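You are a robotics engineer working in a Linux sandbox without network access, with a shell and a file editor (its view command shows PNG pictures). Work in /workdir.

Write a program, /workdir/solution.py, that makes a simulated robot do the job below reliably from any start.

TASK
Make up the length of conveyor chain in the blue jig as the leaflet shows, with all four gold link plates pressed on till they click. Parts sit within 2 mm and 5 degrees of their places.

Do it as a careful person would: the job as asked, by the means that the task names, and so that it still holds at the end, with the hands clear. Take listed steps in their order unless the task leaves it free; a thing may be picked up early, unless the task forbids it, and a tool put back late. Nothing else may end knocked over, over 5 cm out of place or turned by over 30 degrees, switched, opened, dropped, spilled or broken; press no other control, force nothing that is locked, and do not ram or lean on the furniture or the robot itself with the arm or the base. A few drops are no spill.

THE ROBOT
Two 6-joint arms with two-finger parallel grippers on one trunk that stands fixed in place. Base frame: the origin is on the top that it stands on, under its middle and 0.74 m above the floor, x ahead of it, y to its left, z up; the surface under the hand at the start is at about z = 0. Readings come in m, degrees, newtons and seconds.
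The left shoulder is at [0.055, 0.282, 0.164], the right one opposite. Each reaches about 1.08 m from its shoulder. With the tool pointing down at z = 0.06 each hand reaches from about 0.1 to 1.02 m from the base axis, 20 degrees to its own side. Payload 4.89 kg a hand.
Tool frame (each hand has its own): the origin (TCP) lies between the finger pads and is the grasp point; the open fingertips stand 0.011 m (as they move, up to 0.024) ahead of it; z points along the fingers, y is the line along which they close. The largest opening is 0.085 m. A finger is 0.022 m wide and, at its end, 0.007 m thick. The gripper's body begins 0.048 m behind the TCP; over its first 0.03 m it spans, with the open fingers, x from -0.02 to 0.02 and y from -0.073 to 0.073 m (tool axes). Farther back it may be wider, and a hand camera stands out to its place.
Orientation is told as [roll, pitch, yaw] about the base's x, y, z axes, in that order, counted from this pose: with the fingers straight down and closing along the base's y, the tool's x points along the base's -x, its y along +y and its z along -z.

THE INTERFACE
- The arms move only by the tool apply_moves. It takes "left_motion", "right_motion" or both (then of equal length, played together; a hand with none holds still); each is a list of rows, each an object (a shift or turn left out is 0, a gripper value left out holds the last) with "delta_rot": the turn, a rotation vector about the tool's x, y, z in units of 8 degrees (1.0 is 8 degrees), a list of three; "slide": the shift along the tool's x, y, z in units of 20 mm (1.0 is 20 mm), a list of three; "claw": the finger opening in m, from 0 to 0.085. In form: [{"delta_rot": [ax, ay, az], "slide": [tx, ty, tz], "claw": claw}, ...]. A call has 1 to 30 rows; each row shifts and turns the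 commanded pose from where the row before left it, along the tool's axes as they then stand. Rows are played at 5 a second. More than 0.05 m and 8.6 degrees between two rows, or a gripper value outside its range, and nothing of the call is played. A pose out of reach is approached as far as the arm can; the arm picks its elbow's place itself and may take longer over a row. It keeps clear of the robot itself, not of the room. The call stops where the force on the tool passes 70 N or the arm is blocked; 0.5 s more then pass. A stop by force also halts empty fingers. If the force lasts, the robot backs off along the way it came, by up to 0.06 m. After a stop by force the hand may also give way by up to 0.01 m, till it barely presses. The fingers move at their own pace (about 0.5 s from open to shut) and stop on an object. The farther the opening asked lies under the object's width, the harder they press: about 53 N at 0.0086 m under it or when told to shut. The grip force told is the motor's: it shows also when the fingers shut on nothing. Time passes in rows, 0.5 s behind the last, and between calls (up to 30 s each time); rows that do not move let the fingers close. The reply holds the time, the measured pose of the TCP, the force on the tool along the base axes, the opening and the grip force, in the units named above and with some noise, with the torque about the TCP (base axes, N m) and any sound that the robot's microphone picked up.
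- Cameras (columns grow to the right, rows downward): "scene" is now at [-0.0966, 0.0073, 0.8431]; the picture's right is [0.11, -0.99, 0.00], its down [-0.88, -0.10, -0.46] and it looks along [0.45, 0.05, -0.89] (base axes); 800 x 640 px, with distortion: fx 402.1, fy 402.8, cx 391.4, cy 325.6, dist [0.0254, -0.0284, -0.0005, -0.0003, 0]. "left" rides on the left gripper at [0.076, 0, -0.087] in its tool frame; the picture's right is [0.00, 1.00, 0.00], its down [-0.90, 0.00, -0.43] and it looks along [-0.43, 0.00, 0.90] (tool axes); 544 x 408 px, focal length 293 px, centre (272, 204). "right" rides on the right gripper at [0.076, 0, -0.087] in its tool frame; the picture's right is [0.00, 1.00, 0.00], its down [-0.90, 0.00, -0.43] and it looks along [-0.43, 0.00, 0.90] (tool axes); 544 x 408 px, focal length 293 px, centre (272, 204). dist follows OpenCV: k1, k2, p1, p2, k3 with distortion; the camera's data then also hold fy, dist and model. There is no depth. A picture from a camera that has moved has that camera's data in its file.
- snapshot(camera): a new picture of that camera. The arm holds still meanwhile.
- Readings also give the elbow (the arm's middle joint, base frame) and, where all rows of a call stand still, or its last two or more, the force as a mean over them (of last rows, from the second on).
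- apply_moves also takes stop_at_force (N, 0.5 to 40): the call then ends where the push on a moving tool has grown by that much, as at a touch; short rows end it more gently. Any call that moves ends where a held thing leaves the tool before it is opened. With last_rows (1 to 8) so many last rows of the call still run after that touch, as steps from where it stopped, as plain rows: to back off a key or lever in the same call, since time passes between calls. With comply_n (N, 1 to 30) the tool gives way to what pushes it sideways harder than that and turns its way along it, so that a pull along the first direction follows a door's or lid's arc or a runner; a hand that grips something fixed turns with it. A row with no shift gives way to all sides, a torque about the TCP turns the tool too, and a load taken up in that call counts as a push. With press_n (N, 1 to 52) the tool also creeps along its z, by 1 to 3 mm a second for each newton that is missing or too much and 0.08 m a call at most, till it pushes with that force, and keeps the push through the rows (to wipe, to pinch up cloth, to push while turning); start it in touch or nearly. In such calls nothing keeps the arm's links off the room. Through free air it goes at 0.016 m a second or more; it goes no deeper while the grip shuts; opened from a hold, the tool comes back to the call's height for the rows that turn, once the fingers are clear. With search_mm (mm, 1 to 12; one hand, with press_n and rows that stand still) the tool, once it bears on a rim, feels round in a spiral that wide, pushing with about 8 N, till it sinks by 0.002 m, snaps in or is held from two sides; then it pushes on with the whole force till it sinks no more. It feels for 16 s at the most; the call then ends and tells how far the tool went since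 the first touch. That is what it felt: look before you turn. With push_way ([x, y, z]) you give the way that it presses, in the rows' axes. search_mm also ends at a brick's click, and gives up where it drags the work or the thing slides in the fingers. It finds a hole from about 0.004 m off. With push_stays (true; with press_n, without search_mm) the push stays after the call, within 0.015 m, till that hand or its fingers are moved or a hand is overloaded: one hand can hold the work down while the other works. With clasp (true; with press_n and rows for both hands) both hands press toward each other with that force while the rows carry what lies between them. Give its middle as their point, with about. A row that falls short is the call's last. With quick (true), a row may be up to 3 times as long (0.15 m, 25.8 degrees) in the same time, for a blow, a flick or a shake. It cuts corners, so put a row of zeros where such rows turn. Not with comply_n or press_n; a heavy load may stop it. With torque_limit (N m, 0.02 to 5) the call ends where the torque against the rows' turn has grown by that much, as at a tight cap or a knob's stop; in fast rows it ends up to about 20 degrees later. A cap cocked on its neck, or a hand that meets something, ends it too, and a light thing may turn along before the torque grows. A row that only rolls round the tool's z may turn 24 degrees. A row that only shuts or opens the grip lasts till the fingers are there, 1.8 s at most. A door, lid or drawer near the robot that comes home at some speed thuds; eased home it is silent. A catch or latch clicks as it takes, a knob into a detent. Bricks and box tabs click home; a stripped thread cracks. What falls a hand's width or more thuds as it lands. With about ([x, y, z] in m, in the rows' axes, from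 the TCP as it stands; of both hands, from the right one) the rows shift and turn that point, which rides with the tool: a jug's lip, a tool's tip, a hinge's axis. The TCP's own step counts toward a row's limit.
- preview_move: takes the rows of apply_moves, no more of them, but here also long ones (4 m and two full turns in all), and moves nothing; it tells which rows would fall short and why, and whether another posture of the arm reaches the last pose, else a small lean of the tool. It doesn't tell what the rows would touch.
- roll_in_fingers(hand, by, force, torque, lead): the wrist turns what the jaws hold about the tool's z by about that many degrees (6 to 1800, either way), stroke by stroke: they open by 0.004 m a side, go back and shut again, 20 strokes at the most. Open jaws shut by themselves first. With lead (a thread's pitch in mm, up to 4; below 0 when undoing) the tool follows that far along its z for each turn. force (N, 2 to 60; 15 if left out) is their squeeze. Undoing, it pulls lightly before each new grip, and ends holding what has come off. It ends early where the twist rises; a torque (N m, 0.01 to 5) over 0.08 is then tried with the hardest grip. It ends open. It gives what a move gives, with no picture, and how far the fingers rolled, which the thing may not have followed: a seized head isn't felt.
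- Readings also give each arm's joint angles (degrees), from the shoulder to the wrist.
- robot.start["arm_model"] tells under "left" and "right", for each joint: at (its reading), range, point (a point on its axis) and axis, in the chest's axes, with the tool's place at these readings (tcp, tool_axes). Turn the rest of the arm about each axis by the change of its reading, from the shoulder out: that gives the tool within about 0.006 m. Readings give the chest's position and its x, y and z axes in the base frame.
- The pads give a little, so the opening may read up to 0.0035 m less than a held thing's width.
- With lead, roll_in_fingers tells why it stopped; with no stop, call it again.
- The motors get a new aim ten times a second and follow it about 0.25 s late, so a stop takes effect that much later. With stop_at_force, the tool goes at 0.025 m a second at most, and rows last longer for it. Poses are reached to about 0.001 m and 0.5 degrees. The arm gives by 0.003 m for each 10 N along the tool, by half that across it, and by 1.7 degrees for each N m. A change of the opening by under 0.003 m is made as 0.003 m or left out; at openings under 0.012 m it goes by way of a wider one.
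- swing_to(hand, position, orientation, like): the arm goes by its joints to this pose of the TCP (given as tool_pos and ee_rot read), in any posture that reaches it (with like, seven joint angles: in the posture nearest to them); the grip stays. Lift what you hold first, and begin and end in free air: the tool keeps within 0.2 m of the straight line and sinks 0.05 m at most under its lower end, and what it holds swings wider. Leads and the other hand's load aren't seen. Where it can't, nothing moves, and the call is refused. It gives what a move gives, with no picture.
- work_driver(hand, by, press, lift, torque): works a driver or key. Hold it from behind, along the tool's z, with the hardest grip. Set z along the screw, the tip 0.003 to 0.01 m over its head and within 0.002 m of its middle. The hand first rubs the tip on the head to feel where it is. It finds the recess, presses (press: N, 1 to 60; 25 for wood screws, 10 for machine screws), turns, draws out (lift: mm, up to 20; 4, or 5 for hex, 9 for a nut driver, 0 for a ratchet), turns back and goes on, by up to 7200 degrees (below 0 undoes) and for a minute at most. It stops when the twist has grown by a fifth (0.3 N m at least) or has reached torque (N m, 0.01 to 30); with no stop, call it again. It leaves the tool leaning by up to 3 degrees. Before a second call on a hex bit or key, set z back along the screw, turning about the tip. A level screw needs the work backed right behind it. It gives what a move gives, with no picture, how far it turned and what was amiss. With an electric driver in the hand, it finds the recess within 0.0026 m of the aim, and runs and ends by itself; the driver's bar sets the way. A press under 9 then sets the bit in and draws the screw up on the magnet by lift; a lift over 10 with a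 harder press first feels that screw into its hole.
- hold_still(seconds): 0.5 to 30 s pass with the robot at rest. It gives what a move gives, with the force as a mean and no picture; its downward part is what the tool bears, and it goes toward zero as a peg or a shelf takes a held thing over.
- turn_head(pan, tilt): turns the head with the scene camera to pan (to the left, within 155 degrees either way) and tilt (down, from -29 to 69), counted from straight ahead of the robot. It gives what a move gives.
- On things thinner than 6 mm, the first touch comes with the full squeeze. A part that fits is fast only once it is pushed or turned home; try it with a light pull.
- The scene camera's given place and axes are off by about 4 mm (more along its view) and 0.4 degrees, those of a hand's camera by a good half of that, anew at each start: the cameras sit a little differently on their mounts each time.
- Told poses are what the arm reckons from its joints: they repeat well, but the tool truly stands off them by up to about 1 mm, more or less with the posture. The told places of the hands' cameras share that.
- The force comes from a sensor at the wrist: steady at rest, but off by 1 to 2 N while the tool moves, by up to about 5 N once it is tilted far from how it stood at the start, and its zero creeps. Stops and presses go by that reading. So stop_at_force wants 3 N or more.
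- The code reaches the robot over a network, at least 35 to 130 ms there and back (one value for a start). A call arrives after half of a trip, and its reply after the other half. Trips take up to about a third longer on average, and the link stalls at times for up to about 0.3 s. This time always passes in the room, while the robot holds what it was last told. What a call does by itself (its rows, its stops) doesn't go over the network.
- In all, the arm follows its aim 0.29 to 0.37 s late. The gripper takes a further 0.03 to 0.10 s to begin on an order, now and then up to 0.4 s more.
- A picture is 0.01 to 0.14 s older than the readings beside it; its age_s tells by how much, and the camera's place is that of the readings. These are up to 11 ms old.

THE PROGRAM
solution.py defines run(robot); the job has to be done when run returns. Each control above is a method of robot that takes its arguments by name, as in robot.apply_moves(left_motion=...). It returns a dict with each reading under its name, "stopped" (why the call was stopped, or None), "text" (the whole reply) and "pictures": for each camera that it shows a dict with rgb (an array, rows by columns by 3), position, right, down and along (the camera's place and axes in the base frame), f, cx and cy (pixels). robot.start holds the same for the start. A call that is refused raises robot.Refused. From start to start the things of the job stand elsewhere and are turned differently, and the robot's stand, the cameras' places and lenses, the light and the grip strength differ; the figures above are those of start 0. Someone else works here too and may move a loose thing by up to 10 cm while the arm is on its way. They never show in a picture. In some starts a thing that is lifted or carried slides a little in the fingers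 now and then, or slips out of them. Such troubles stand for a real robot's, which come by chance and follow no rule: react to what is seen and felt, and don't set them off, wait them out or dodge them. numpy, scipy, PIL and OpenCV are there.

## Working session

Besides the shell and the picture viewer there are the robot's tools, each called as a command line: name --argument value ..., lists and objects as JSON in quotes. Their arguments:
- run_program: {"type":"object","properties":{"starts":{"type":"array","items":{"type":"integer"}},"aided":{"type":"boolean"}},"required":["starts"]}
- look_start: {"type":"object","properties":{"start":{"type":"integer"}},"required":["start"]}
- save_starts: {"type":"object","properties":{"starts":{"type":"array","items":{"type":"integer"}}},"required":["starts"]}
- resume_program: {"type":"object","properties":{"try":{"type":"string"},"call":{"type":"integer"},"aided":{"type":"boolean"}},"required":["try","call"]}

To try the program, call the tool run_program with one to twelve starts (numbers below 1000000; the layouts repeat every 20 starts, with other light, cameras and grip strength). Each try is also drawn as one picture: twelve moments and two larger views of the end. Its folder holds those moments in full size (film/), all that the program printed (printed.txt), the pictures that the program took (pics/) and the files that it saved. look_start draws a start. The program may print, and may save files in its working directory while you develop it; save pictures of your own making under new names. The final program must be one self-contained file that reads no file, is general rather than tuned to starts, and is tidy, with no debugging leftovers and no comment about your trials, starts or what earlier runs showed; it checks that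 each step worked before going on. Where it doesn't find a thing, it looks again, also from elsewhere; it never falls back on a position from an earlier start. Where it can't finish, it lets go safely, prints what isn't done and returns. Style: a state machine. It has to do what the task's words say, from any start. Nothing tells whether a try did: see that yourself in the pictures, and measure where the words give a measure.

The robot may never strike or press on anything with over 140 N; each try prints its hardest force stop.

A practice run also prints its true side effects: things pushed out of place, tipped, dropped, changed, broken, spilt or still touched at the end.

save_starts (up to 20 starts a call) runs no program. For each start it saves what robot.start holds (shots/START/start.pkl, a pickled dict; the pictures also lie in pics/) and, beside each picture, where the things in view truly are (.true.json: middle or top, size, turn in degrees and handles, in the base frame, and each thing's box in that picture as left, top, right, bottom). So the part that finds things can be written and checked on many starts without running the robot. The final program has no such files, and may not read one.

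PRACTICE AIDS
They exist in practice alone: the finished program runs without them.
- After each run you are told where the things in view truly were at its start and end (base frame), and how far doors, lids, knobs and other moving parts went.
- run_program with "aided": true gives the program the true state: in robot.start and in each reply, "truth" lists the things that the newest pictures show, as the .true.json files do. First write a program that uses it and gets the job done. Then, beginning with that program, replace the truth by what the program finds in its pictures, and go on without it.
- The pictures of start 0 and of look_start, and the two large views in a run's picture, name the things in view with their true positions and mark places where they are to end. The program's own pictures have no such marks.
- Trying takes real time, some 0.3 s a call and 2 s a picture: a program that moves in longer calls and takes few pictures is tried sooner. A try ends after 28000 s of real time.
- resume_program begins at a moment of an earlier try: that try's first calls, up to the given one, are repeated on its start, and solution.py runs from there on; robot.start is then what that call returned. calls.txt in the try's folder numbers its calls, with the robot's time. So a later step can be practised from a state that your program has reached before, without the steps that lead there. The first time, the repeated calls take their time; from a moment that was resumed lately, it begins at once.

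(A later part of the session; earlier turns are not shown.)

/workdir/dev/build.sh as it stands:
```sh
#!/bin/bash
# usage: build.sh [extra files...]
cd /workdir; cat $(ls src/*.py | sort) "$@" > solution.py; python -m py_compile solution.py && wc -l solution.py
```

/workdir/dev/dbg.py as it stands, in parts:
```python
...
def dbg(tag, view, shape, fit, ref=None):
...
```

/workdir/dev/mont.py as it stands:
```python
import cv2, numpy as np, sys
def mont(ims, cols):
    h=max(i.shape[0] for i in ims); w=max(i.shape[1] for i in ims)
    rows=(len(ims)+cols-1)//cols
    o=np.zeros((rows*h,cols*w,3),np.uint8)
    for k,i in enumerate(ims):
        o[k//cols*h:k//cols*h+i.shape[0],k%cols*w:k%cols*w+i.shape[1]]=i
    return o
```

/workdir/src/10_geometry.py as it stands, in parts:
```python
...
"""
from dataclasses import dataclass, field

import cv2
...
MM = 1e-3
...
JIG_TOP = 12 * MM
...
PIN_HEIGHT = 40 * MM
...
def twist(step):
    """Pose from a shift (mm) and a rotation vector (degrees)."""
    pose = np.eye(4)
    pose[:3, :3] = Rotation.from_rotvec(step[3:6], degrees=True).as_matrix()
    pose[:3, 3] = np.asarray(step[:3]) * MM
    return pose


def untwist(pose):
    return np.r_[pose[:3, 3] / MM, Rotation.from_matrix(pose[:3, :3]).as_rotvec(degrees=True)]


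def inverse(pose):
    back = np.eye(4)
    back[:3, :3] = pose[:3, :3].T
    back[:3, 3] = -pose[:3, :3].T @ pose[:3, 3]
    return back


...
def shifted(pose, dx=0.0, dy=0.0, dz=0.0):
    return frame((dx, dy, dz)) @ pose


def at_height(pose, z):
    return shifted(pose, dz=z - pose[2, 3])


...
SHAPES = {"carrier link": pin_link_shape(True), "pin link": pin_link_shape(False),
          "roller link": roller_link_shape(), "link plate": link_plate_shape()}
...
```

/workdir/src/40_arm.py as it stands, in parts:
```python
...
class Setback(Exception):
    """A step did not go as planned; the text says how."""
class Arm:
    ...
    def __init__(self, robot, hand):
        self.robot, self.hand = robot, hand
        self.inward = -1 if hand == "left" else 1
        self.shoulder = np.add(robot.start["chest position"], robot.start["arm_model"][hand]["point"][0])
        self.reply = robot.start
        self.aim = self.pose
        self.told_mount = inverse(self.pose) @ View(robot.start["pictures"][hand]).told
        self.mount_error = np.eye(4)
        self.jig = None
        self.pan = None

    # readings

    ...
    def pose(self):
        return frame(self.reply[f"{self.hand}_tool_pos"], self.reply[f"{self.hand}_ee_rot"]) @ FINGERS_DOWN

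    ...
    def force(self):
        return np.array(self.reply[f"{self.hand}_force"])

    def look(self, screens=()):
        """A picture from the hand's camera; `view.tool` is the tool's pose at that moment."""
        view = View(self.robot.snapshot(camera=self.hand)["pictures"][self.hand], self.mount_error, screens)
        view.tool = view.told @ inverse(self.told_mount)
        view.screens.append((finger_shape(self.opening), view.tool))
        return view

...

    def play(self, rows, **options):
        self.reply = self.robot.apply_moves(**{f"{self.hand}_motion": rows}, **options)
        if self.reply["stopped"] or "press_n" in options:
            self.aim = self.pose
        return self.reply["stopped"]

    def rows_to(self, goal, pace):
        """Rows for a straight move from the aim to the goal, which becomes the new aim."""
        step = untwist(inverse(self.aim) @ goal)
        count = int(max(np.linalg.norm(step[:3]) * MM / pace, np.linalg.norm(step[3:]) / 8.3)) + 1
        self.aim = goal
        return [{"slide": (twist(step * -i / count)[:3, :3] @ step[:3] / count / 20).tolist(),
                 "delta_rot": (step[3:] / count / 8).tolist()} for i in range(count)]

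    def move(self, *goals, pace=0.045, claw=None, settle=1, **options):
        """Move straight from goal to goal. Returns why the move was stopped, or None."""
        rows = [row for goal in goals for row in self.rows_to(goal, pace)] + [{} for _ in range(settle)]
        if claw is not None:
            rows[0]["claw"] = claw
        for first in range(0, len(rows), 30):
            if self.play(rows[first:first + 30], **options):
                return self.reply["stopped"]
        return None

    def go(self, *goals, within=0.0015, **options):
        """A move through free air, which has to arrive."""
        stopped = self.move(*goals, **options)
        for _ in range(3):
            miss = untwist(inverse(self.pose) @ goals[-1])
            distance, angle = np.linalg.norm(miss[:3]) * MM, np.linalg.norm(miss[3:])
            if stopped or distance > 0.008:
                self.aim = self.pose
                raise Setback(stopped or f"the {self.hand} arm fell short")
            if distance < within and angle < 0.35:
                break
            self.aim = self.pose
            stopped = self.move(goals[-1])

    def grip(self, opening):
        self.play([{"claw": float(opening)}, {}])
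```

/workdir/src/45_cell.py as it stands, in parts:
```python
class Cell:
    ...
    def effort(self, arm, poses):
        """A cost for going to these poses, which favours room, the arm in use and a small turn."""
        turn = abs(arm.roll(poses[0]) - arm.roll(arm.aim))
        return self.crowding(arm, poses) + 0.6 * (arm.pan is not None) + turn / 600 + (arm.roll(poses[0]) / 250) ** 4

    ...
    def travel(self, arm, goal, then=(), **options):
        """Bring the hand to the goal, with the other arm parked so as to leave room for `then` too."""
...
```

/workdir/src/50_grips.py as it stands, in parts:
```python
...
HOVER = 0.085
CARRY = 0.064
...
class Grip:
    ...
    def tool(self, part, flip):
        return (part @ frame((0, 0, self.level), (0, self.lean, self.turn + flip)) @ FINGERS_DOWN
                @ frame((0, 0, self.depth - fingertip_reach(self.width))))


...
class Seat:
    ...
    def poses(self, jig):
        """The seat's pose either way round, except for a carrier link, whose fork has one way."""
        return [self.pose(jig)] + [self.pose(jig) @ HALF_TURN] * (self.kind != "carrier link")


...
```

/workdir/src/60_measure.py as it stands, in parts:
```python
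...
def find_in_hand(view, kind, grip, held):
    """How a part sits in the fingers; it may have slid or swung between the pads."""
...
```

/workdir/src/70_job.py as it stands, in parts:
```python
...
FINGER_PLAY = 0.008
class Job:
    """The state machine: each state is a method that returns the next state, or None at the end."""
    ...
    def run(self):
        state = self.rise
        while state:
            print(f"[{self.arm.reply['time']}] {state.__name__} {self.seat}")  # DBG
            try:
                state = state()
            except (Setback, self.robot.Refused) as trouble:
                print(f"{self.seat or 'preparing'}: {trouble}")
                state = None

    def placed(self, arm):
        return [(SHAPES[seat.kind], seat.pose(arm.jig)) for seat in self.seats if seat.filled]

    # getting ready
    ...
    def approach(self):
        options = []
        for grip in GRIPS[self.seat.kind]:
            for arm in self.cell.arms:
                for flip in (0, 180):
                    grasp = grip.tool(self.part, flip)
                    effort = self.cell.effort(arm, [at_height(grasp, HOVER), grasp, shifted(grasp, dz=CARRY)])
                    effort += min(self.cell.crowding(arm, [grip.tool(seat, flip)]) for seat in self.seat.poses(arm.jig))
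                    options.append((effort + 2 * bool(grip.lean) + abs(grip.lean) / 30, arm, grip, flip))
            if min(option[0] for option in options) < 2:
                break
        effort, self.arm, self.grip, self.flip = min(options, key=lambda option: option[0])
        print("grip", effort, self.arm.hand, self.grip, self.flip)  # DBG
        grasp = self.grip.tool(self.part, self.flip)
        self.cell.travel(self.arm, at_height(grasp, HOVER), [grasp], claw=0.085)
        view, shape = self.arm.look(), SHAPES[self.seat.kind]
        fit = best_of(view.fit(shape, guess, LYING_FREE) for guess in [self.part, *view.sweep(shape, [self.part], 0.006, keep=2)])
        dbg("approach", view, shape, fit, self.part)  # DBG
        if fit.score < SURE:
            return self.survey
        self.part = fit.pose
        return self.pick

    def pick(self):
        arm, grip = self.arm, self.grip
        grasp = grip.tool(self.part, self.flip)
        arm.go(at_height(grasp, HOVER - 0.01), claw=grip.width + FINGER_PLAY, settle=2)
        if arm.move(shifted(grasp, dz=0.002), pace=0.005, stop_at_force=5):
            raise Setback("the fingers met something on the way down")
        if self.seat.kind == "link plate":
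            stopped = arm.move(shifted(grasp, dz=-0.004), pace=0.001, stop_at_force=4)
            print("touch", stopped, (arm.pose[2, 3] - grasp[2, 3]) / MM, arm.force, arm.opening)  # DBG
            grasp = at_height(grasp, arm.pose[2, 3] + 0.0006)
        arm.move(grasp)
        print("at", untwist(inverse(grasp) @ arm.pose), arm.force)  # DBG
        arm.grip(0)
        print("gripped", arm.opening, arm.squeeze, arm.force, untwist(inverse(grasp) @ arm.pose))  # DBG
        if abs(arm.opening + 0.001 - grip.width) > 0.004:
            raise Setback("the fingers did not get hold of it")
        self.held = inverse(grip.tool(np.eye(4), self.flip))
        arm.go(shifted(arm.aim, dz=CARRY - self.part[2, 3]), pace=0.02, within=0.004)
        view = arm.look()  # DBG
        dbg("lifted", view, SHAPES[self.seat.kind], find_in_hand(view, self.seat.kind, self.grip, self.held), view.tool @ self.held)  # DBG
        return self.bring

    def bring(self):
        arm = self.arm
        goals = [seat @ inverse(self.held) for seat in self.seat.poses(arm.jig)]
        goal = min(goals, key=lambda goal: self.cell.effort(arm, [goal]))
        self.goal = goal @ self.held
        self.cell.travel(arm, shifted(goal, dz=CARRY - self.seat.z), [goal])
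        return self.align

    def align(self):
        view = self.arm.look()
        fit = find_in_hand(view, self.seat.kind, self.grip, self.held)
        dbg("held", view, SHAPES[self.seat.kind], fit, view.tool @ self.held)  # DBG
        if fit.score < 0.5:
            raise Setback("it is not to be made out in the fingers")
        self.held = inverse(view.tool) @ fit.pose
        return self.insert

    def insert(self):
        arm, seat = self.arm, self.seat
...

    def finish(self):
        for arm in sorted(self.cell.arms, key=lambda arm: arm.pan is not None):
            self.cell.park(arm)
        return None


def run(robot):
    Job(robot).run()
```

```bash
cd /workdir; grep -v -E "^(left|right|chest|head)_?( |[a-z])" runs/006_start0/printed.txt | sed -e 's/(right hand): the force on the tool changed by as much as was asked; the commanded pose now lies on the row.s line, as far along as the tool got//; s/Grip(.*lean/lean/' | grep -v "^\[.*\] \(choose\|locate\|approach\|bring\|align\|release\|pick\)" | cut -c1-170 | head -170; tail -8 runs/006_start0/calls.txt
```

```text
[0.0] rise None
[1.3] survey None
[('lin', 492, 83, 0), ('lin', 488, -33, 0), ('lin', 491, 26, 0), ('lin', 495, 141, 0), ('rol', 256, 260, 0), ('rol', 348, 416, 0), ('rol', 221, 141, 0), ('rol', 199, 59, 
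[12.2] calibrate None
  #1 jig score 0.88 n 296 at [309.81  38.87   1.77] yaw -90.1 tilt 0.3 
  #2 jig score 0.86 n 299 at [307.4   40.3    0.97] yaw -90.2 tilt 0.2 
  #3 jig score 0.88 n 334 at [307.83  39.82   1.94] yaw -90.1 tilt 0.2 
  #4 jig score 0.82 n 311 at [308.78  41.41   1.98] yaw -90.1 tilt 0.6 
  #5 jig score 0.88 n 330 at [310.68  39.98   2.2 ] yaw -90.1 tilt 0.2 
calib left [-0.92  0.87  1.95  0.08  0.3  -0.18] [309.22  40.     0.45] [-0.09 -0.02 -0.28] 0.34656838847313676
  #6 jig score 0.87 n 313 at [309.21  38.44   0.71] yaw -90.0 tilt 0.2 
  #7 jig score 0.89 n 307 at [308.65  39.66   1.  ] yaw -90.0 tilt 0.2 
  #8 jig score 0.91 n 345 at [309.25  39.64   1.03] yaw -90.0 tilt 0.1 
  #9 jig score 0.91 n 295 at [307.95  40.03   0.66] yaw -89.9 tilt 0.4 
  #10 jig score 0.83 n 332 at [307.9   38.52   0.71] yaw -90.0 tilt 0.3 
calib right [-0.61 -1.12  0.81  0.02  0.02  0.03] [308.62  39.14  -0.46] [ 0.01 -0.05 -0.45] 0.2915246207983063
  #11 locate score 0.88 n 211 at [ 414.88 -195.64   -0.49] yaw -47.7 tilt 0.0 
grip 0.17330911723762152 right lean=0) 0
  #12 approach score 0.88 n 211 at [ 414.8  -195.82   -0.42] yaw -47.7 tilt 0.1 [ 0.08 -0.18  0.07 -0.07  0.01 -0.01]
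at [ 0.04  0.04  0.17  0.02  0.02 -0.05] [-0.4  0.1  0.2]
gripped 0.0417 52.3 [-1.  -0.4  1.3] [ 0.12  0.1  -0.03  0.02  0.02 -0.05]
  #13 lifted score 0.84 n 175 at [ 414.1  -196.56   63.88] yaw -48.1 tilt 2.0 [ 0.68 -0.48  0.24 -1.91 -0.01 -0.33]
  #14 held score 0.83 n 174 at [308.55 133.52  63.85] yaw -90.4 tilt 1.9 [ 0.68 -0.48  0.26 -1.91 -0.03 -0.32]
[108.2] insert carrier link 1
mouth [-0.45 -0.57  9.62 -0.02 -0.07  0.26] [-0.3 -0.1 -0.5]
down stopped in row 7  [-0.76 -0.27  0.62 -0.02 -0.07  0.26] [-0.3  0.   0.1] 
  #15 placed score 0.87 n 211 at [308.48 135.06  11.74] yaw -89.7 tilt 0.2 [-0.66 -0.12  0.28 -0.23  0.11  0.32]
  #16 locate score 0.95 n 172 at [ 260.23 -322.55    0.5 ] yaw 175.3 tilt 0.0 
grip 0.04994256837361439 left lean=0) 0
  #17 approach score 0.89 n 211 at [ 260.53 -322.12    0.54] yaw 175.3 tilt 0.1 [-0.27 -0.46  0.04 -0.08  0.    0.  ]
at [-0.34  0.61  0.03 -0.19 -0.12 -0.03] [-0.4 -0.3  0.7]
gripped 0.0417 53.2 [-0.9  0.1  0.5] [-0.34  0.61 -0.17 -0.19 -0.12 -0.03]
  #18 lifted score 0.87 n 183 at [ 260.62 -321.49   64.16] yaw 175.2 tilt 0.6 [ 0.63 -1.18  0.02 -0.2  -0.1  -0.16]
  #19 held score 0.87 n 182 at [308.16   7.93  64.76] yaw -89.8 tilt 0.2 [ 0.63 -1.18  0.01 -0.25 -0.05 -0.12]
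[163.6] insert carrier link 2
mouth [ 0.54 -0.36  9.05 -0.06  0.17 -0.1 ] [-0.3  0.3 -0.3]
down stopped in row 8 (left hand): the force on the tool changed by as much as was asked; the commanded pose now lies on the row's line, as far along as the tool got [ 0.
  #20 placed score 0.87 n 210 at [308.64   7.73  12.75] yaw -89.9 tilt 0.2 [ 0.52 -0.71  0.29 -0.05  0.07 -0.06]
  #21 locate score 0.85 n 137 at [183.9  -51.59   0.54] yaw 114.9 tilt 0.0 
grip 0.08154414214776287 left lean=0) 180
  #22 approach score 0.88 n 138 at [183.96 -51.97   0.6 ] yaw 114.9 tilt 0.0 [-0.37  0.11  0.06 -0.   -0.01  0.03]
at [ 0.69 -0.37  0.09  0.21  0.08 -0.21] [-0.6  0.2  1.1]
gripped 0.0417 53.0 [-0.5  0.3  1. ] [ 0.69 -0.37 -0.01  0.21  0.08 -0.21]
  #23 lifted score 0.87 n 112 at [184.28 -52.62  63.82] yaw 114.9 tilt 0.4 [-0.41 -1.27  0.09  0.16 -0.38 -0.24]
  #24 held score 0.83 n 112 at [308.96  71.23  64.75] yaw 90.1 tilt 0.1 [-0.38 -1.07  0.47 -0.02 -0.34 -0.09]
[192.7] insert pin link 1
mouth [-0.03  0.35  9.93 -0.01  0.05  0.03] [-0.6  0.   0. ]
down stopped in row 7 (left hand): the force on the tool changed by as much as was asked; the commanded pose now lies on the row's line, as far along as the tool got [-0.
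  #25 placed score 0.86 n 136 at [308.84  71.4   12.81] yaw 90.1 tilt 0.1 [-0.35  0.3   0.37  0.01 -0.08 -0.07]
  #26 locate score 0.89 n 136 at [ 117.35 -200.68    0.48] yaw 69.7 tilt 0.0 
grip 0.016220199524159196 left lean=0) 180
  #27 approach score 0.88 n 137 at [ 117.37 -200.75    0.5 ] yaw 69.6 tilt 0.0 [-0.06 -0.05  0.02  0.01 -0.02 -0.15]
at [ 0.53  0.62  0.39 -0.08  0.17 -0.04] [-0.6 -0.1  0.8]
gripped 0.0417 52.2 [-0.3  0.4  1.1] [ 0.53  0.62  0.29 -0.08  0.17 -0.04]
  #28 lifted score 0.86 n 113 at [ 117.06 -200.95   64.3 ] yaw 69.7 tilt 0.3 [-0.56 -0.43  0.78 -0.12 -0.13  0.05]
  #29 held score 0.81 n 113 at [309.48 -55.49  65.02] yaw 90.3 tilt 0.3 [-0.51 -0.47  0.72 -0.14 -0.19  0.2 ]
[220.7] insert pin link 2
mouth [ 0.11 -0.53  9.85 -0.13  0.09  0.11] [-0.7  0.3  0.1]
down None [-0.24 -0.54  0.45 -0.13 -0.11  0.11] [-1.2  0.1  5.6] 
  #30 placed score 0.84 n 136 at [309.59 -55.63  12.86] yaw 90.0 tilt 0.2 [-0.39 -0.03  0.38  0.09 -0.04 -0.2 ]
  #31 locate score 0.85 n 199 at [215.87 148.71   0.5 ] yaw 7.7 tilt 0.0 
grip 0.0020470012129860764 left lean=0.0) 0
  #32 approach score 0.84 n 193 at [215.83 148.89   0.35] yaw 7.7 tilt 0.0 [-0.01  0.18 -0.15  0.    0.01 -0.  ]
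at [ 0.37 -0.24  1.12  0.21 -0.   -0.14] [-0.8 -0.3  1.1]
gripped 0.0218 52.6 [-0.9 -0.6  0.4] [ 0.37 -0.24  1.12  0.21 -0.1  -0.14]
  #33 lifted score 0.86 n 148 at [214.15 147.72  64.18] yaw 8.0 tilt 0.2 [-0.42 -0.63  1.26  0.27  0.16  0.19]
  #34 held score 0.81 n 149 at [309.12 166.49  66.04] yaw 90.7 tilt 0.1 [-0.43 -0.61  1.3   0.25  0.22  0.23]
[253.9] insert roller link 1
mouth [ 0.64 -0.1  39.31 -0.04  0.   -0.05] [-0.6  0.2 -0.8]
down stopped in row 8 (left hand): the force on the tool changed by as much as was asked; the commanded pose now lies on the row's line, as far along as the tool got [ 0.
search [ 0.41 -1.03  1.71  0.26  0.3  -0.55] [-1.1 -1.   1.6] time: 269.9
the left tool went since the first touch: [0.0002, 0.0006, 0.0]
stopped in row 2 (left hand): it sank and bears again, or is held from two sides; the commanded pose is now the measured one
  #35 placed score 0.68 n 184 at [309.   167.35  16.15] yaw 89.6 tilt 0.2 [ 0.35 -0.16 -0.26  0.12 -0.03 -0.54]
  #36 locate score 0.84 n 212 at [194.04  65.8    0.37] yaw 16.7 tilt 0.0 
grip 0.039250595340917876 left lean=0.0) 0
  #37 approach score 0.83 n 194 at [194.05  65.96   0.46] yaw 16.6 tilt 0.0 [ 0.06  0.15  0.08  0.   -0.02 -0.08]
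at [-0.45  0.23  0.93 -0.2  -0.07 -0.09] [-0.4 -0.2  0.8]
gripped 0.0218 52.6 [-0.9  0.2  1.7] [-0.45  0.23  0.93 -0.2  -0.07 -0.09]
  #38 lifted score 0.85 n 148 at [193.38  66.33  64.33] yaw 16.9 tilt 0.2 [-0.19 -0.63  0.87  0.05  0.07  0.25]
  #39 held score 0.77 n 147 at [308.6  103.39  64.77] yaw 90.7 tilt 0.3 [-0.16 -0.62  0.88  0.09  0.01  0.31]
[290.7] insert roller link 2
mouth [ 0.39  0.21 38.87 -0.4  -0.41  0.02] [-0.9  0.  -0.5]
down stopped in row 21 (left hand): the force on the tool changed by as much as was asked; the commanded pose now lies on the row's line, as far along as the tool got [ 0
  #40 placed score 0.72 n 177 at [308.41 103.37  16.16] yaw 90.2 tilt 0.2 [-0.14  0.63 -0.28  0.07 -0.06  0.02]
  #41 locate score 0.80 n 213 at [251.43 267.68   0.3 ] yaw 156.2 tilt 0.0 
grip 0.7606062068497529 right lean=0.0) 180
  #42 approach score 0.82 n 193 at [250.88 267.62  -0.05] yaw 156.1 tilt 0.0 [ 0.48  0.27 -0.35 -0.   -0.02 -0.17]
at [-0.12  0.26 -0.07  0.11 -0.13 -0.15] [ 0.5 -0.2 -0.2]
gripped 0.0218 53.0 [1.  0.2 0.5] [-0.21  0.3  -0.37  0.11 -0.03 -0.15]
  #43 lifted score 0.85 n 153 at [249.64 266.29  62.89] yaw 156.3 tilt 0.4 [ 1.36  0.68 -0.51 -0.17  0.25  0.18]
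  #44 held score 0.74 n 153 at [307.35  38.21  63.15] yaw 90.0 tilt 0.5 [ 1.53  0.66 -0.4  -0.24  0.11  0.08]
[337.8] insert roller link 3
mouth [ 0.75 -0.03 38.28 -0.23  0.26  0.07] [-0.4 -0.6 -1.6]
down stopped in row 5  [ 0.94 -0.03 34.59 -0.23 -0.14  0.07] [-0.4  1.1  0.4] 
search [ 2.02  0.03  2.59 -0.13 -0.04  0.17] [-0.3  0.   0.3] time: 349.9
the right tool went since the first touch: [-0.0001, 0.0007, -0.032]
stopped in row 2 (right hand): it sank and bears again, or is held from two sides; the commanded pose is now the measured one
  #45 placed score 0.63 n 169 at [308.2   38.84  15.45] yaw 90.1 tilt 0.6 [-0.32  0.41 -0.1  -0.62 -0.09  0.1 ]
  #46 locate score 0.83 n 213 at [613.66 286.92  -0.47] yaw 36.3 tilt 0.0 
grip 0.21138989142404718 right lean=0.0) 0
  #47 approach score 0.82 n 194 at [613.71 286.66  -0.68] yaw 36.2 tilt 0.0 [-0.11 -0.24 -0.21  0.    0.02 -0.19]
at [ 0.24  0.21  0.59  0.09 -0.12 -0.04] [ 0.2 -0.1  0.4]
gripped 0.0238 53.2 [-0.2 -0.4  0.4] [ 0.3   0.13  0.49 -0.01 -0.12 -0.04]
  #48 lifted score 0.83 n 167 at [613.8 287.   64.2] yaw 36.3 tilt 0.1 [ 0.43 -0.67  0.71  0.13  0.    0.22]
  #49 held score 0.76 n 167 at [307.76 -23.74  63.93] yaw 90.2 tilt 0.6 [ 0.41 -0.66  0.72  0.15  0.08  0.24]
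[376.0] insert roller link 4
mouth [-0.05 -0.17 39.45 -0.15 -0.27  0.03] [ 0.1 -0.3 -1.4]
down stopped in row 6  [-0.74 -1.31 33.35 -0.25 -0.27  0.02] [ 0.9 -0.3 -1.3] 
search [-0.97 -1.    2.34  0.45 -0.37 -0.17] [0.6 1.7 0.2] time: 393.4
the right tool went since the first touch: [0.0003, -0.0007, 0.0]
stopped in row 2 (right hand): it sank and bears again, or is held from two sides; the commanded pose is now the measured one
  #50 placed score 0.65 n 177 at [308.09 -24.87  15.25] yaw 89.8 tilt 0.1 [-0.52  0.54 -0.35 -0.07 -0.05 -0.17]
  #51 locate score 0.77 n 212 at [345.36 425.68  -0.56] yaw 41.0 tilt 0.0 
grip 0.18352479524685833 right lean=0.0) 0
  #52 approach score 0.84 n 194 at [345.53 425.45  -0.62] yaw 40.9 tilt 0.0 [-0.03 -0.28 -0.05 -0.    0.01 -0.1 ]
at [-0.03 -0.23  1.06  0.11  0.    0.01] [ 0.3 -0.1  1.1]
gripped 0.0238 53.2 [ 0.1 -0.2  0.6] [-0.11 -0.29  1.06  0.01  0.    0.01]
  #53 lifted score 0.79 n 168 at [345.71 425.31  64.14] yaw 41.6 tilt 0.1 [ 0.24 -0.56  1.35 -0.02  0.01  0.76]
  #54 held score 0.76 n 168 at [307.05 -87.72  63.32] yaw 90.7 tilt 4.3 [-0.02 -0.62  0.44 -0.11  4.02  0.71]
[418.4] insert roller link 5
mouth [-0.37  0.3  38.68 -0.14 -0.43 -0.01] [-0.3  0.1 -1.2]
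down stopped in row 4  [-0.27  0.4  35.98 -0.14 -0.43 -0.01] [-0.5 -0.3  0.9] 
search [-0.13 -2.37  2.65 -0.33  0.47  0.48] [ 0.5 -1.2  0.2] time: 431.9
the right tool went since the first touch: [0.0026, 0.0003, -0.0334]
stopped in row 2 (right hand): it sank and bears again, or is held from two sides; the commanded pose is now the measured one
  #55 placed score 0.62 n 189 at [308.69 -87.92  15.3 ] yaw 90.8 tilt 0.1 [-0.08 -0.04 -0.36  0.02  0.03  0.83]
  #56 locate score 0.98 n 116 at [490.14 149.2   13.57] yaw -2.7 tilt 0.0 
grip 0.14828683517137312 right lean=0.0) 0
  #57 approach score 0.98 n 116 at [489.75 149.24  13.62] yaw -2.7 tilt 0.0 [-0.39  0.01  0.04  0.    0.   -0.06]
touch stopped in row 6  -0.489118812744542 [-0.2 -0.3  0.7] 0.0316
at [-0.06 -0.13  0.5   0.   -0.1   0.07] [ 0.  -0.4  0.8]
gripped 0.0238 52.5 [-0.3 -0.5  1.2] [ 0.04 -0.14 -0.1   0.    0.    0.07]
  #58 lifted score 0.87 n 106 at [489.54 148.5   64.41] yaw -0.1 tilt 0.1 [-0.07 -0.03  0.13  0.09  0.05  2.74]
  #59 held score 0.85 n 106 at [306.65 134.31  63.49] yaw 92.4 tilt 0.3 [-0.06  0.01  0.06  0.05 -0.11  2.74]
[459.4] insert link plate 1
mouth [-0.52 -0.38 10.58 -0.16 -0.35  0.03] [-0.3  0.2 -0.5]
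down stopped in row 8  [-0.36 -1.18  2.28 -0.15 -0.25  0.03] [ 0.5 -0.4  1.6] 
[467.9] press link plate 1
press 15 [-0.16 -1.48  1.78 -0.15 -0.25  0.03] [-1.5 -3.2 14.3] 0.0238 ['time: 469.8']
press 30 [ 0.47 -1.33 -1.12 -0.27 -0.55  0.33] [-4.7 -5.8 30.5] 0.0215 ['time: 471.7', 'heard: snap']
press 50 [ 0.81 -1.27 -2.22 -0.37 -0.64  0.33] [ -8.8 -11.6  49. ] 0.0215 ['time: 473.6']
link plate 1: the right arm fell short
278 464.5 s apply_moves
279 465.8 s apply_moves
280 467.9 s apply_moves
281 469.8 s apply_moves
282 471.7 s apply_moves
283 473.6 s apply_moves
284 475.3 s apply_moves
285 476.6 s apply_moves
```

```bash
cd /workdir; cat > dev/m_x.py <<'E'


def run(robot):
    def tell(tag, r):
        print(tag, r["time"], np.array(r["right_tool_pos"]) * 1000, r["right_ee_rot"], r["right_force"], r["right_grip_width"],
              [l for l in r["text"].split("\n") if not l.startswith(("left", "right", "chest", "head", "time"))])
        return r
    m = lambda rows, **k: robot.apply_moves(right_motion=rows, **k)
    tell("start", robot.start)
    tell("p30", m([{}] * 6, press_n=30))
    tell("p30", m([{}] * 6, press_n=30))
    tell("zero", m([{}] * 2))
    tell("zero", m([{}] * 2))
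    tell("up2", m([{"slide": [0, 0, -0.1]}, {}]))
    tell("open", m([{"claw": 0.031}, {}]))
    tell("up", m([{"slide": [0, 0, -1]}, {}]))
    p0 = np.array(tell("zero", m([{}]))["right_tool_pos"])
    for axis in (0, 1):
        out = []
        for d in [0.3] * 6 + [-0.3] * 9 + [1, -1, 2, -2, 0, 0]:
            s = [0, 0, 0]; s[axis] = d / 20
            r = m([{"slide": s}])
            out.append((np.array(r["right_tool_pos"]) - p0)[[1, 0][axis]] * 1000)
        print(axis, np.array(out))
        p0 = np.array(r["right_tool_pos"])
    for d in (-10, -10, -10, 5, 5, 5, 2, 2, 2, 2, 2, 2):
        r = m([{"slide": [0, 0, d / 20]}])
        print(d, (np.array(r["right_tool_pos"]) - p0) * 1000, r["right_ee_rot"], end="; ")
E
cat src/10_geometry.py > solution.py; echo 'np.set_printoptions(precision=1, suppress=True, linewidth=200)' >> solution.py; cat dev/m_x.py >> solution.py; python dev/mont.py 2>/dev/null; cat > dev/dm.py <<'E'
import sys,glob,cv2,numpy as np
run,cols,sc=sys.argv[1],int(sys.argv[2]),float(sys.argv[3])
fs=[]
for a in sys.argv[4:]:
    fs+=sorted(glob.glob(f'/workdir/runs/{run}/d{int(a):03d}_*.jpg' if a.isdigit() else f'/workdir/runs/{run}/d*_{a}.jpg'))
ims=[cv2.resize(cv2.imread(f),None,fx=sc,fy=sc,interpolation=cv2.INTER_AREA) for f in fs]
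rows=[np.hstack(ims[i:i+cols]) for i in range(0,len(ims),cols)]
w=max(r.shape[1] for r in rows)
cv2.imwrite('/workdir/dev/a.png',np.vstack([np.pad(r,((0,0),(0,w-r.shape[1]),(0,0))) for r in rows]))
E
python dev/dm.py 006_start0 4 1.0 14 24 44 53 54 55 59 40
```

```text
(no output)
```

resume_program --try "006_start0" --call 280

```text
start 0: the program ran to its end; ended at 527 s after 62 calls; force stops 0; side effects: none; picture: runs/007_start0/film.png
truly, at the start (base frame, m): roller link middle [0.195, 0.066, 0.014], turned 16.0 degrees; roller link middle [0.217, 0.149, 0.014], turned -173.0 degrees; roller link middle [0.615, 0.288, 0.014], turned 36.0 degrees; roller link middle [0.253, 0.268, 0.014], turned -24.0 degrees; roller link middle [0.347, 0.426, 0.014], turned 41.0 degrees; carrier link middle [0.433, -0.18, 0.02], turned -48.0 degrees; pin link middle [0.118, -0.201, 0.02], turned 69.0 degrees; carrier link middle [0.259, -0.345, 0.02], turned 175.0 degrees; pin link middle [0.185, -0.052, 0.02], turned -65.0 degrees; link plate middle [0.491, 0.15, 0.016], turned -3.0 degrees; link plate middle [0.489, 0.092, 0.016], turned -3.0 degrees; link plate middle [0.486, 0.034, 0.016], turned -3.0 degrees; link plate middle [0.483, -0.024, 0.016], turned -3.0 degrees; leaflet middle [0.677, -0.07, 0.133], turned -92.0 degrees; plate rest middle [0.487, 0.063, 0.007], turned -93.0 degrees
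truly, at the end (base frame, m): roller link middle [0.309, 0.103, 0.03], turned 90.0 degrees; roller link middle [0.31, 0.167, 0.03], turned -88.0 degrees; roller link middle [0.309, -0.024, 0.03], turned 90.0 degrees; roller link middle [0.309, 0.039, 0.03], turned -91.0 degrees; roller link middle [0.31, -0.087, 0.03], turned 91.0 degrees; carrier link middle [0.333, 0.134, 0.032], turned -92.0 degrees; pin link middle [0.309, -0.055, 0.032], turned 90.0 degrees; carrier link middle [0.332, 0.008, 0.032], turned -90.0 degrees; pin link middle [0.309, 0.071, 0.032], turned -90.0 degrees; link plate middle [0.31, 0.135, 0.047], turned 88.0 degrees; link plate middle [0.489, 0.092, 0.016], turned -3.0 degrees; link plate middle [0.486, 0.034, 0.016], turned -3.0 degrees; link plate middle [0.483, -0.024, 0.016], turned -3.0 degrees; plate rest middle [0.487, 0.063, 0.007], turned -93.0 degrees; leaflet middle [0.677, -0.07, 0.133], turned -92.0 degrees
start 467.9 [309.8 133.9  70.3] [-0.2, -0.1, 87.3] [0.5, -0.4, 1.6] 0.0238 ["stopped in row 8 (right hand): the force on the tool changed by as much as was asked; the commanded pose now lies on the row's line, as far along as the tool got"]
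p30 469.8 [309.6 134.7  67. ] [-0.3, -0.4, 87.6] [-4.3, -5.2, 27.6] 0.0215 ['heard: snap']
p30 471.7 [309.6 134.8  66.9] [-0.3, -0.4, 87.7] [-5.1, -6.0, 30.2] 0.0215 []
zero 472.8 [309.6 134.8  66.9] [-0.3, -0.4, 87.7] [-5.1, -5.6, 30.1] 0.0215 []
zero 473.9 [309.6 134.8  66.9] [-0.3, -0.5, 87.7] [-5.1, -5.6, 30.1] 0.0215 []
up2 474.9 [309.6 134.9  66.9] [-0.3, -0.3, 87.7] [-4.3, -4.0, 26.4] 0.0215 []
open 477.1 [309.6 134.9  66.9] [-0.3, -0.3, 87.8] [0.1, -0.4, -0.1] 0.0316 []
up 478.2 [309.7 133.8  76.3] [-0.4, 0.1, 87.2] [-0.6, -0.4, -0.3] 0.0316 []
zero 479.0 [309.6 133.9  76.3] [-0.4, 0.1, 87.2] [-0.1, -0.3, -0.6] 0.0316 []
0 [ 0.   0.  -1.1 -1.1 -1.1 -2.3 -2.3 -1.  -1.  -1.   0.   0.   0.   1.   1.  -0.2  0.9 -1.2  0.9  0.9  0.9]
1 [ 0.  -0.9 -0.8 -0.8 -2.  -1.9 -1.9 -0.9 -0.9 -0.9 -0.9  0.1  0.1  0.1  1.1  0.1  1.  -1.   1.1  1.1  1.1]
-10 [-0.1 -0.2  9.6] [-0.4, 0.0, 87.3]; -10 [ 0.  -0.5 19.2] [-0.4, 0.1, 87.3]; -10 [-0.3 -0.5 29.7] [-0.4, 0.0, 87.3]; 5 [-0.2 -0.2 24.2] [-0.4, 0.1, 87.3]; 5 [-0.1 -0.3 19.4] [-0.4, 0.1, 87.3]; 5 [ 0.  -0.1 14.4] [-0.4, 0.1, 87.3]; 2 [-0.1  0.  12.5] [-0.4, 0.0, 87.3]; 2 [ 0.1 -0.3 10.5] [-0.4, 0.0, 87.3]; 2 [0.2 0.  8.4] [-0.4, 0.1, 87.3]; 2 [ 0.  -0.1  6.2] [-0.4, 0.1, 87.3]; 2 [-0.1 -0.2  4.2] [-0.4, 0.1, 87.3]; 2 [ 0.  -0.2  2.8] [-0.4, 0.1, 87.3];
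```

View /workdir/dev/a.png

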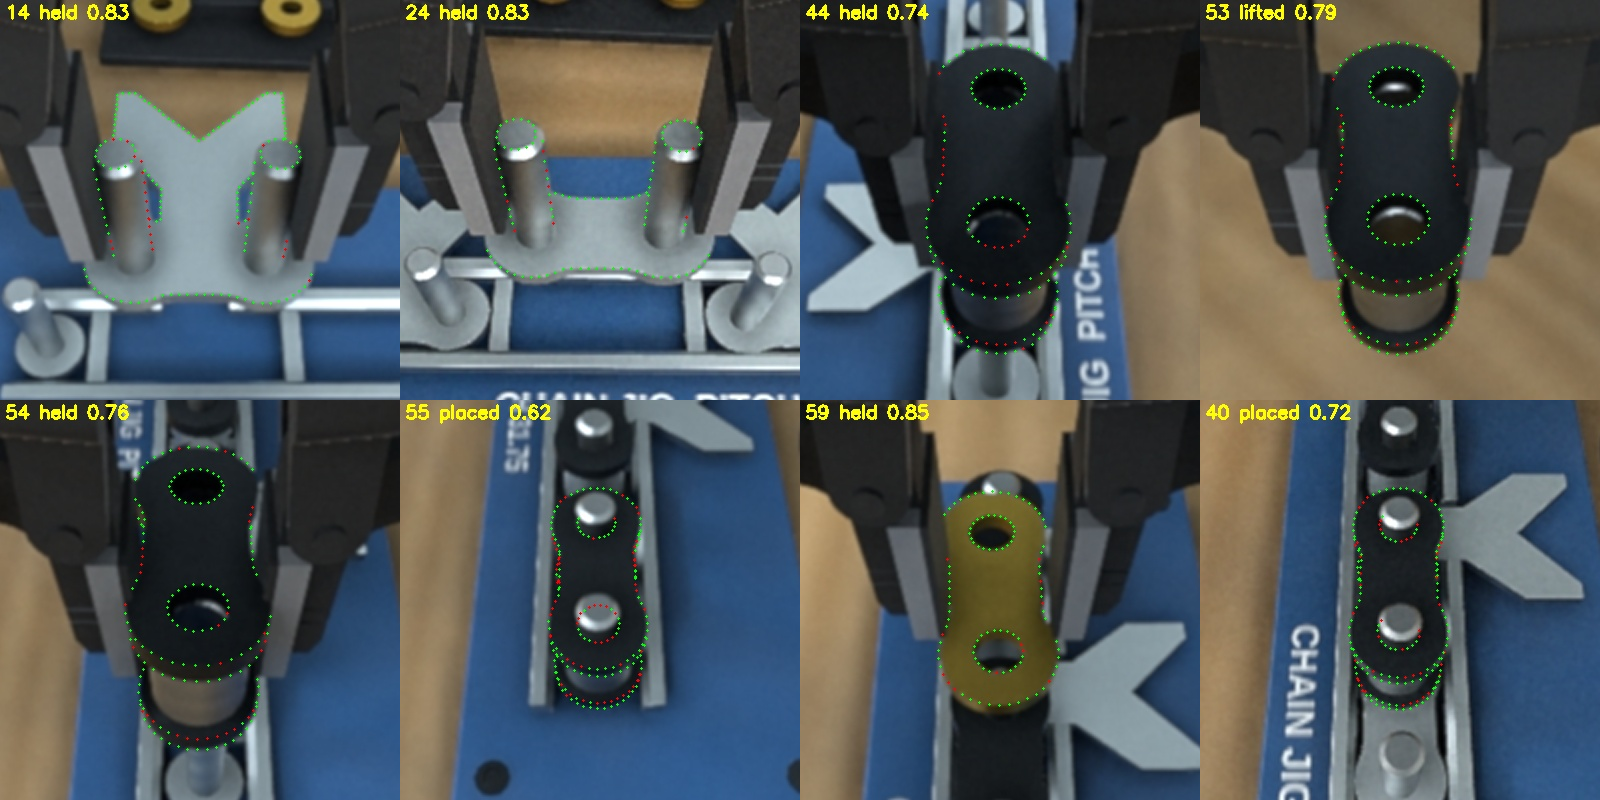

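```bash
cd /workdir; python - <<'E'
s=open('src/40_arm.py').read()
a=s.index('    def play(')
s=s[:a]+'''    def play(self, rows, **options):
        self.reply = self.robot.apply_moves(**{f"{self.hand}_motion": rows}, **options)
        self.heard += re.findall(r"heard: (.*)", self.reply["text"])
        if self.reply["stopped"]:
            self.aim = self.pose
        if "heard" in self.reply["text"] or self.reply["stopped"] and "as was asked" not in self.reply["stopped"]:  # DBG
            print("  !", self.reply["time"], re.findall(r"heard: (.*)", self.reply["text"]), (self.reply["stopped"] or "")[:150], self.pose[:3, 3] / MM, self.opening)  # DBG
        return self.reply["stopped"]

    def rows_to(self, goal, pace):
        """Rows for a straight move from the aim to the goal, which becomes the new aim."""
        step = untwist(inverse(self.aim) @ goal)
        count = int(max(np.linalg.norm(step[:3]) * MM / pace, np.linalg.norm(step[3:]) / 8.3)) + 1
        self.aim = goal
        return [{"slide": (twist(step * -i / count)[:3, :3] @ step[:3] / count / 20).tolist(),
                 "delta_rot": (step[3:] / count / 8).tolist()} for i in range(count)]

    def move(self, *goals, pace=0.048, claw=None, settle=1, **options):
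        """Move straight from goal to goal. Returns why the move was stopped, or None."""
        aim = self.aim
        rows = [row for goal in goals for row in self.rows_to(goal, pace)] + [{} for _ in range(settle)]
        if claw is not None:
            rows[0]["claw"] = float(claw)
        try:
            for first in range(0, len(rows), 30):
                if self.play(rows[first:first + 30], **options):
                    return self.reply["stopped"]
        except self.robot.Refused as refusal:
            self.aim = self.pose if first else aim
            raise Setback(str(refusal)) from None
        return None

    def go(self, *goals, within=0.003, **options):
        """A move through free air, which has to arrive."""
        stopped = self.move(*goals, **options)
        for _ in range(3):
            miss = untwist(inverse(self.pose) @ goals[-1])
            distance, angle = np.linalg.norm(miss[:3]) * MM, np.linalg.norm(miss[3:])
            if not stopped and distance < within and angle < 1:
                return
            self.aim = self.pose
            if stopped or distance > 0.025:
                break
            stopped = self.move(goals[-1])
        raise Setback(stopped or f"the {self.hand} arm fell short")

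    def lower(self, goal, heights, pace=0.005, touch=5, **options):
        """Feel down to each of the heights over the goal in turn, each time taking out what the
        hand is seen to be off. Returns whether it met something."""
        for height in heights:
            stopped = self.move(shifted(goal, dz=height), pace=pace, stop_at_force=touch, **options)
            self.aim = self.pose
            if stopped:
                return True
        return False

    def grip(self, opening):
        self.play([{"claw": float(opening)}, {}])
'''
s=s.replace("        self.pan = None\n","        self.pan = None\n        self.heard = []\n")
open('src/40_arm.py','w').write(s)
s=open('src/10_geometry.py').read()
s=s.replace("from dataclasses import dataclass, field\n","import re\nfrom dataclasses import dataclass, field\n")
open('src/10_geometry.py','w').write(s)

s=open('src/70_job.py').read()
a=s.index('    def pick('); b=s.index('    def finish(')
s=s[:a]+'''    def pick(self):
        arm, grip = self.arm, self.grip
        grasp = grip.tool(self.part, self.flip)
        arm.grip(grip.width + FINGER_PLAY)
        over = HOVER - grasp[2, 3]
        if arm.lower(grasp, (over - 0.008, over - 0.016, 0.004)):
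            raise Setback("the fingers met something on the way down")
        if self.seat.kind == "link plate":
            arm.lower(grasp, [-0.004], pace=0.001, touch=4)
        else:
            arm.lower(grasp, [0], pace=0.002)
        arm.grip(0)
        print("  gripped", arm.opening, arm.squeeze, untwist(inverse(grasp) @ arm.pose))  # DBG
        if abs(arm.opening + 0.001 - grip.width) > 0.004:
            raise Setback("the fingers did not get hold of it")
        self.held = inverse(grip.tool(np.eye(4), self.flip))
        arm.go(shifted(arm.aim, dz=CARRY - self.part[2, 3]), pace=0.02)
        return self.bring

    def bring(self):
        arm = self.arm
        goals = [seat @ inverse(self.held) for seat in self.seat.poses(arm.jig)]
        goal = min(goals, key=lambda goal: self.cell.effort(arm, [goal]))
        self.goal = goal @ self.held
        self.cell.travel(arm, shifted(goal, dz=CARRY - self.seat.z), [goal])
        return self.align

    def align(self):
        view = self.arm.look()
        fit = find_in_hand(view, self.seat.kind, self.grip, self.held)
        dbg("held", view, SHAPES[self.seat.kind], fit, view.tool @ self.held)  # DBG
        if fit.score < 0.5:
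            raise Setback("it is not to be made out in the fingers")
        self.held = inverse(view.tool) @ fit.pose
        return self.insert

    def insert(self):
        arm, seat = self.arm, self.seat
        home = self.goal @ inverse(self.held)
        mouth = (0.019 if self.grip.turn else JIG_TOP + PIN_HEIGHT) - seat.z
        arm.heard.clear()
        arm.go(shifted(home, dz=CARRY - seat.z))
        if arm.lower(home, (mouth + 0.009, mouth + 0.006, mouth + 0.003)):
            raise Setback("it met something on the way down")
        off = untwist(inverse(self.goal) @ arm.pose @ self.held)  # DBG
        met = arm.lower(home, [-0.002], pace=0.002, touch=10)
        print("  mouth", off[[0, 1, 3, 4, 5]], "down", met, untwist(inverse(self.goal) @ arm.pose @ self.held)[:3], arm.force)  # DBG
        if arm.pose[2, 3] - home[2, 3] > (0.0025 if self.grip.turn else 0.004):
            arm.play([{}, {}], press_n=8, search_mm=2.5)
            print("  search", untwist(inverse(self.goal) @ arm.pose @ self.held), arm.force)  # DBG
        return self.press if seat.kind == "link plate" else self.release

    def press(self):
        arm = self.arm
        while not arm.heard and arm.force[2] < 52 and arm.pose[2, 3] - arm.aim[2, 3] < 0.03:
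            arm.move(shifted(arm.aim, dz=-0.004), pace=0.002)
        print("  pressed", arm.heard, untwist(inverse(self.goal) @ arm.pose @ self.held), arm.force, arm.opening, (arm.pose[2, 3] - arm.aim[2, 3]) / MM)  # DBG
        arm.move(at_height(arm.aim, arm.pose[2, 3] - 0.001), pace=0.005)
        print("  eased", arm.force)  # DBG
        return self.release

    def release(self):
        arm = self.arm
        arm.grip(self.grip.width + FINGER_PLAY)
        arm.go(at_height(arm.aim, HOVER + 0.01), pace=0.02)
        arm.grip(0.085)
        view = arm.look(self.placed(arm))
        fit = view.fit(SHAPES[self.seat.kind], self.goal, (1, 1, 1, 1, 1, 2))
        dbg("placed", view, SHAPES[self.seat.kind], fit, self.goal)  # DBG
        self.seat.filled = True
        return self.choose

'''+s[b:]
s=s.replace('''            print(f"[{self.arm.reply['time']}] {state.__name__} {self.seat}")  # DBG\n''','''            if state.__name__ in ("locate", "survey"):  # DBG
                print(f"[{self.arm.reply['time']}] {state.__name__} {self.seat}")  # DBG\n''')
s=s.replace('''                print(f"{self.seat or 'preparing'}: {trouble}")
                state = None''','''                print(f"{self.seat or 'preparing'}: {trouble}")
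                state = None
                self.arm.look()  # DBG
                self.arm.move(at_height(self.arm.aim, 0.14), claw=0.085)  # DBG
                self.arm.look()  # DBG
                self.robot.snapshot(camera="scene")  # DBG''')
s=s.replace('''print("grip", effort, self.arm.hand, self.grip, self.flip)''','''print(f"  grip {effort:.1f}", self.arm.hand, self.grip.lean, self.flip)''')
s=s.replace('''    Job(robot).run()''','''    import builtins, io, contextlib  # DBG
    with open("log.txt", "w") as log, contextlib.redirect_stdout(log):  # DBG
        job = Job(robot); job.run()  # DBG
    print("".join(l for l in open("log.txt") if not l.startswith(("  ", "[", "calib")))[-600:], sum(s.filled for s in job.seats)); return  # DBG
    Job(robot).run()''')
open('src/70_job.py','w').write(s)
E
dev/build.sh dev/dbg.py
```

```text
1160 solution.py
```

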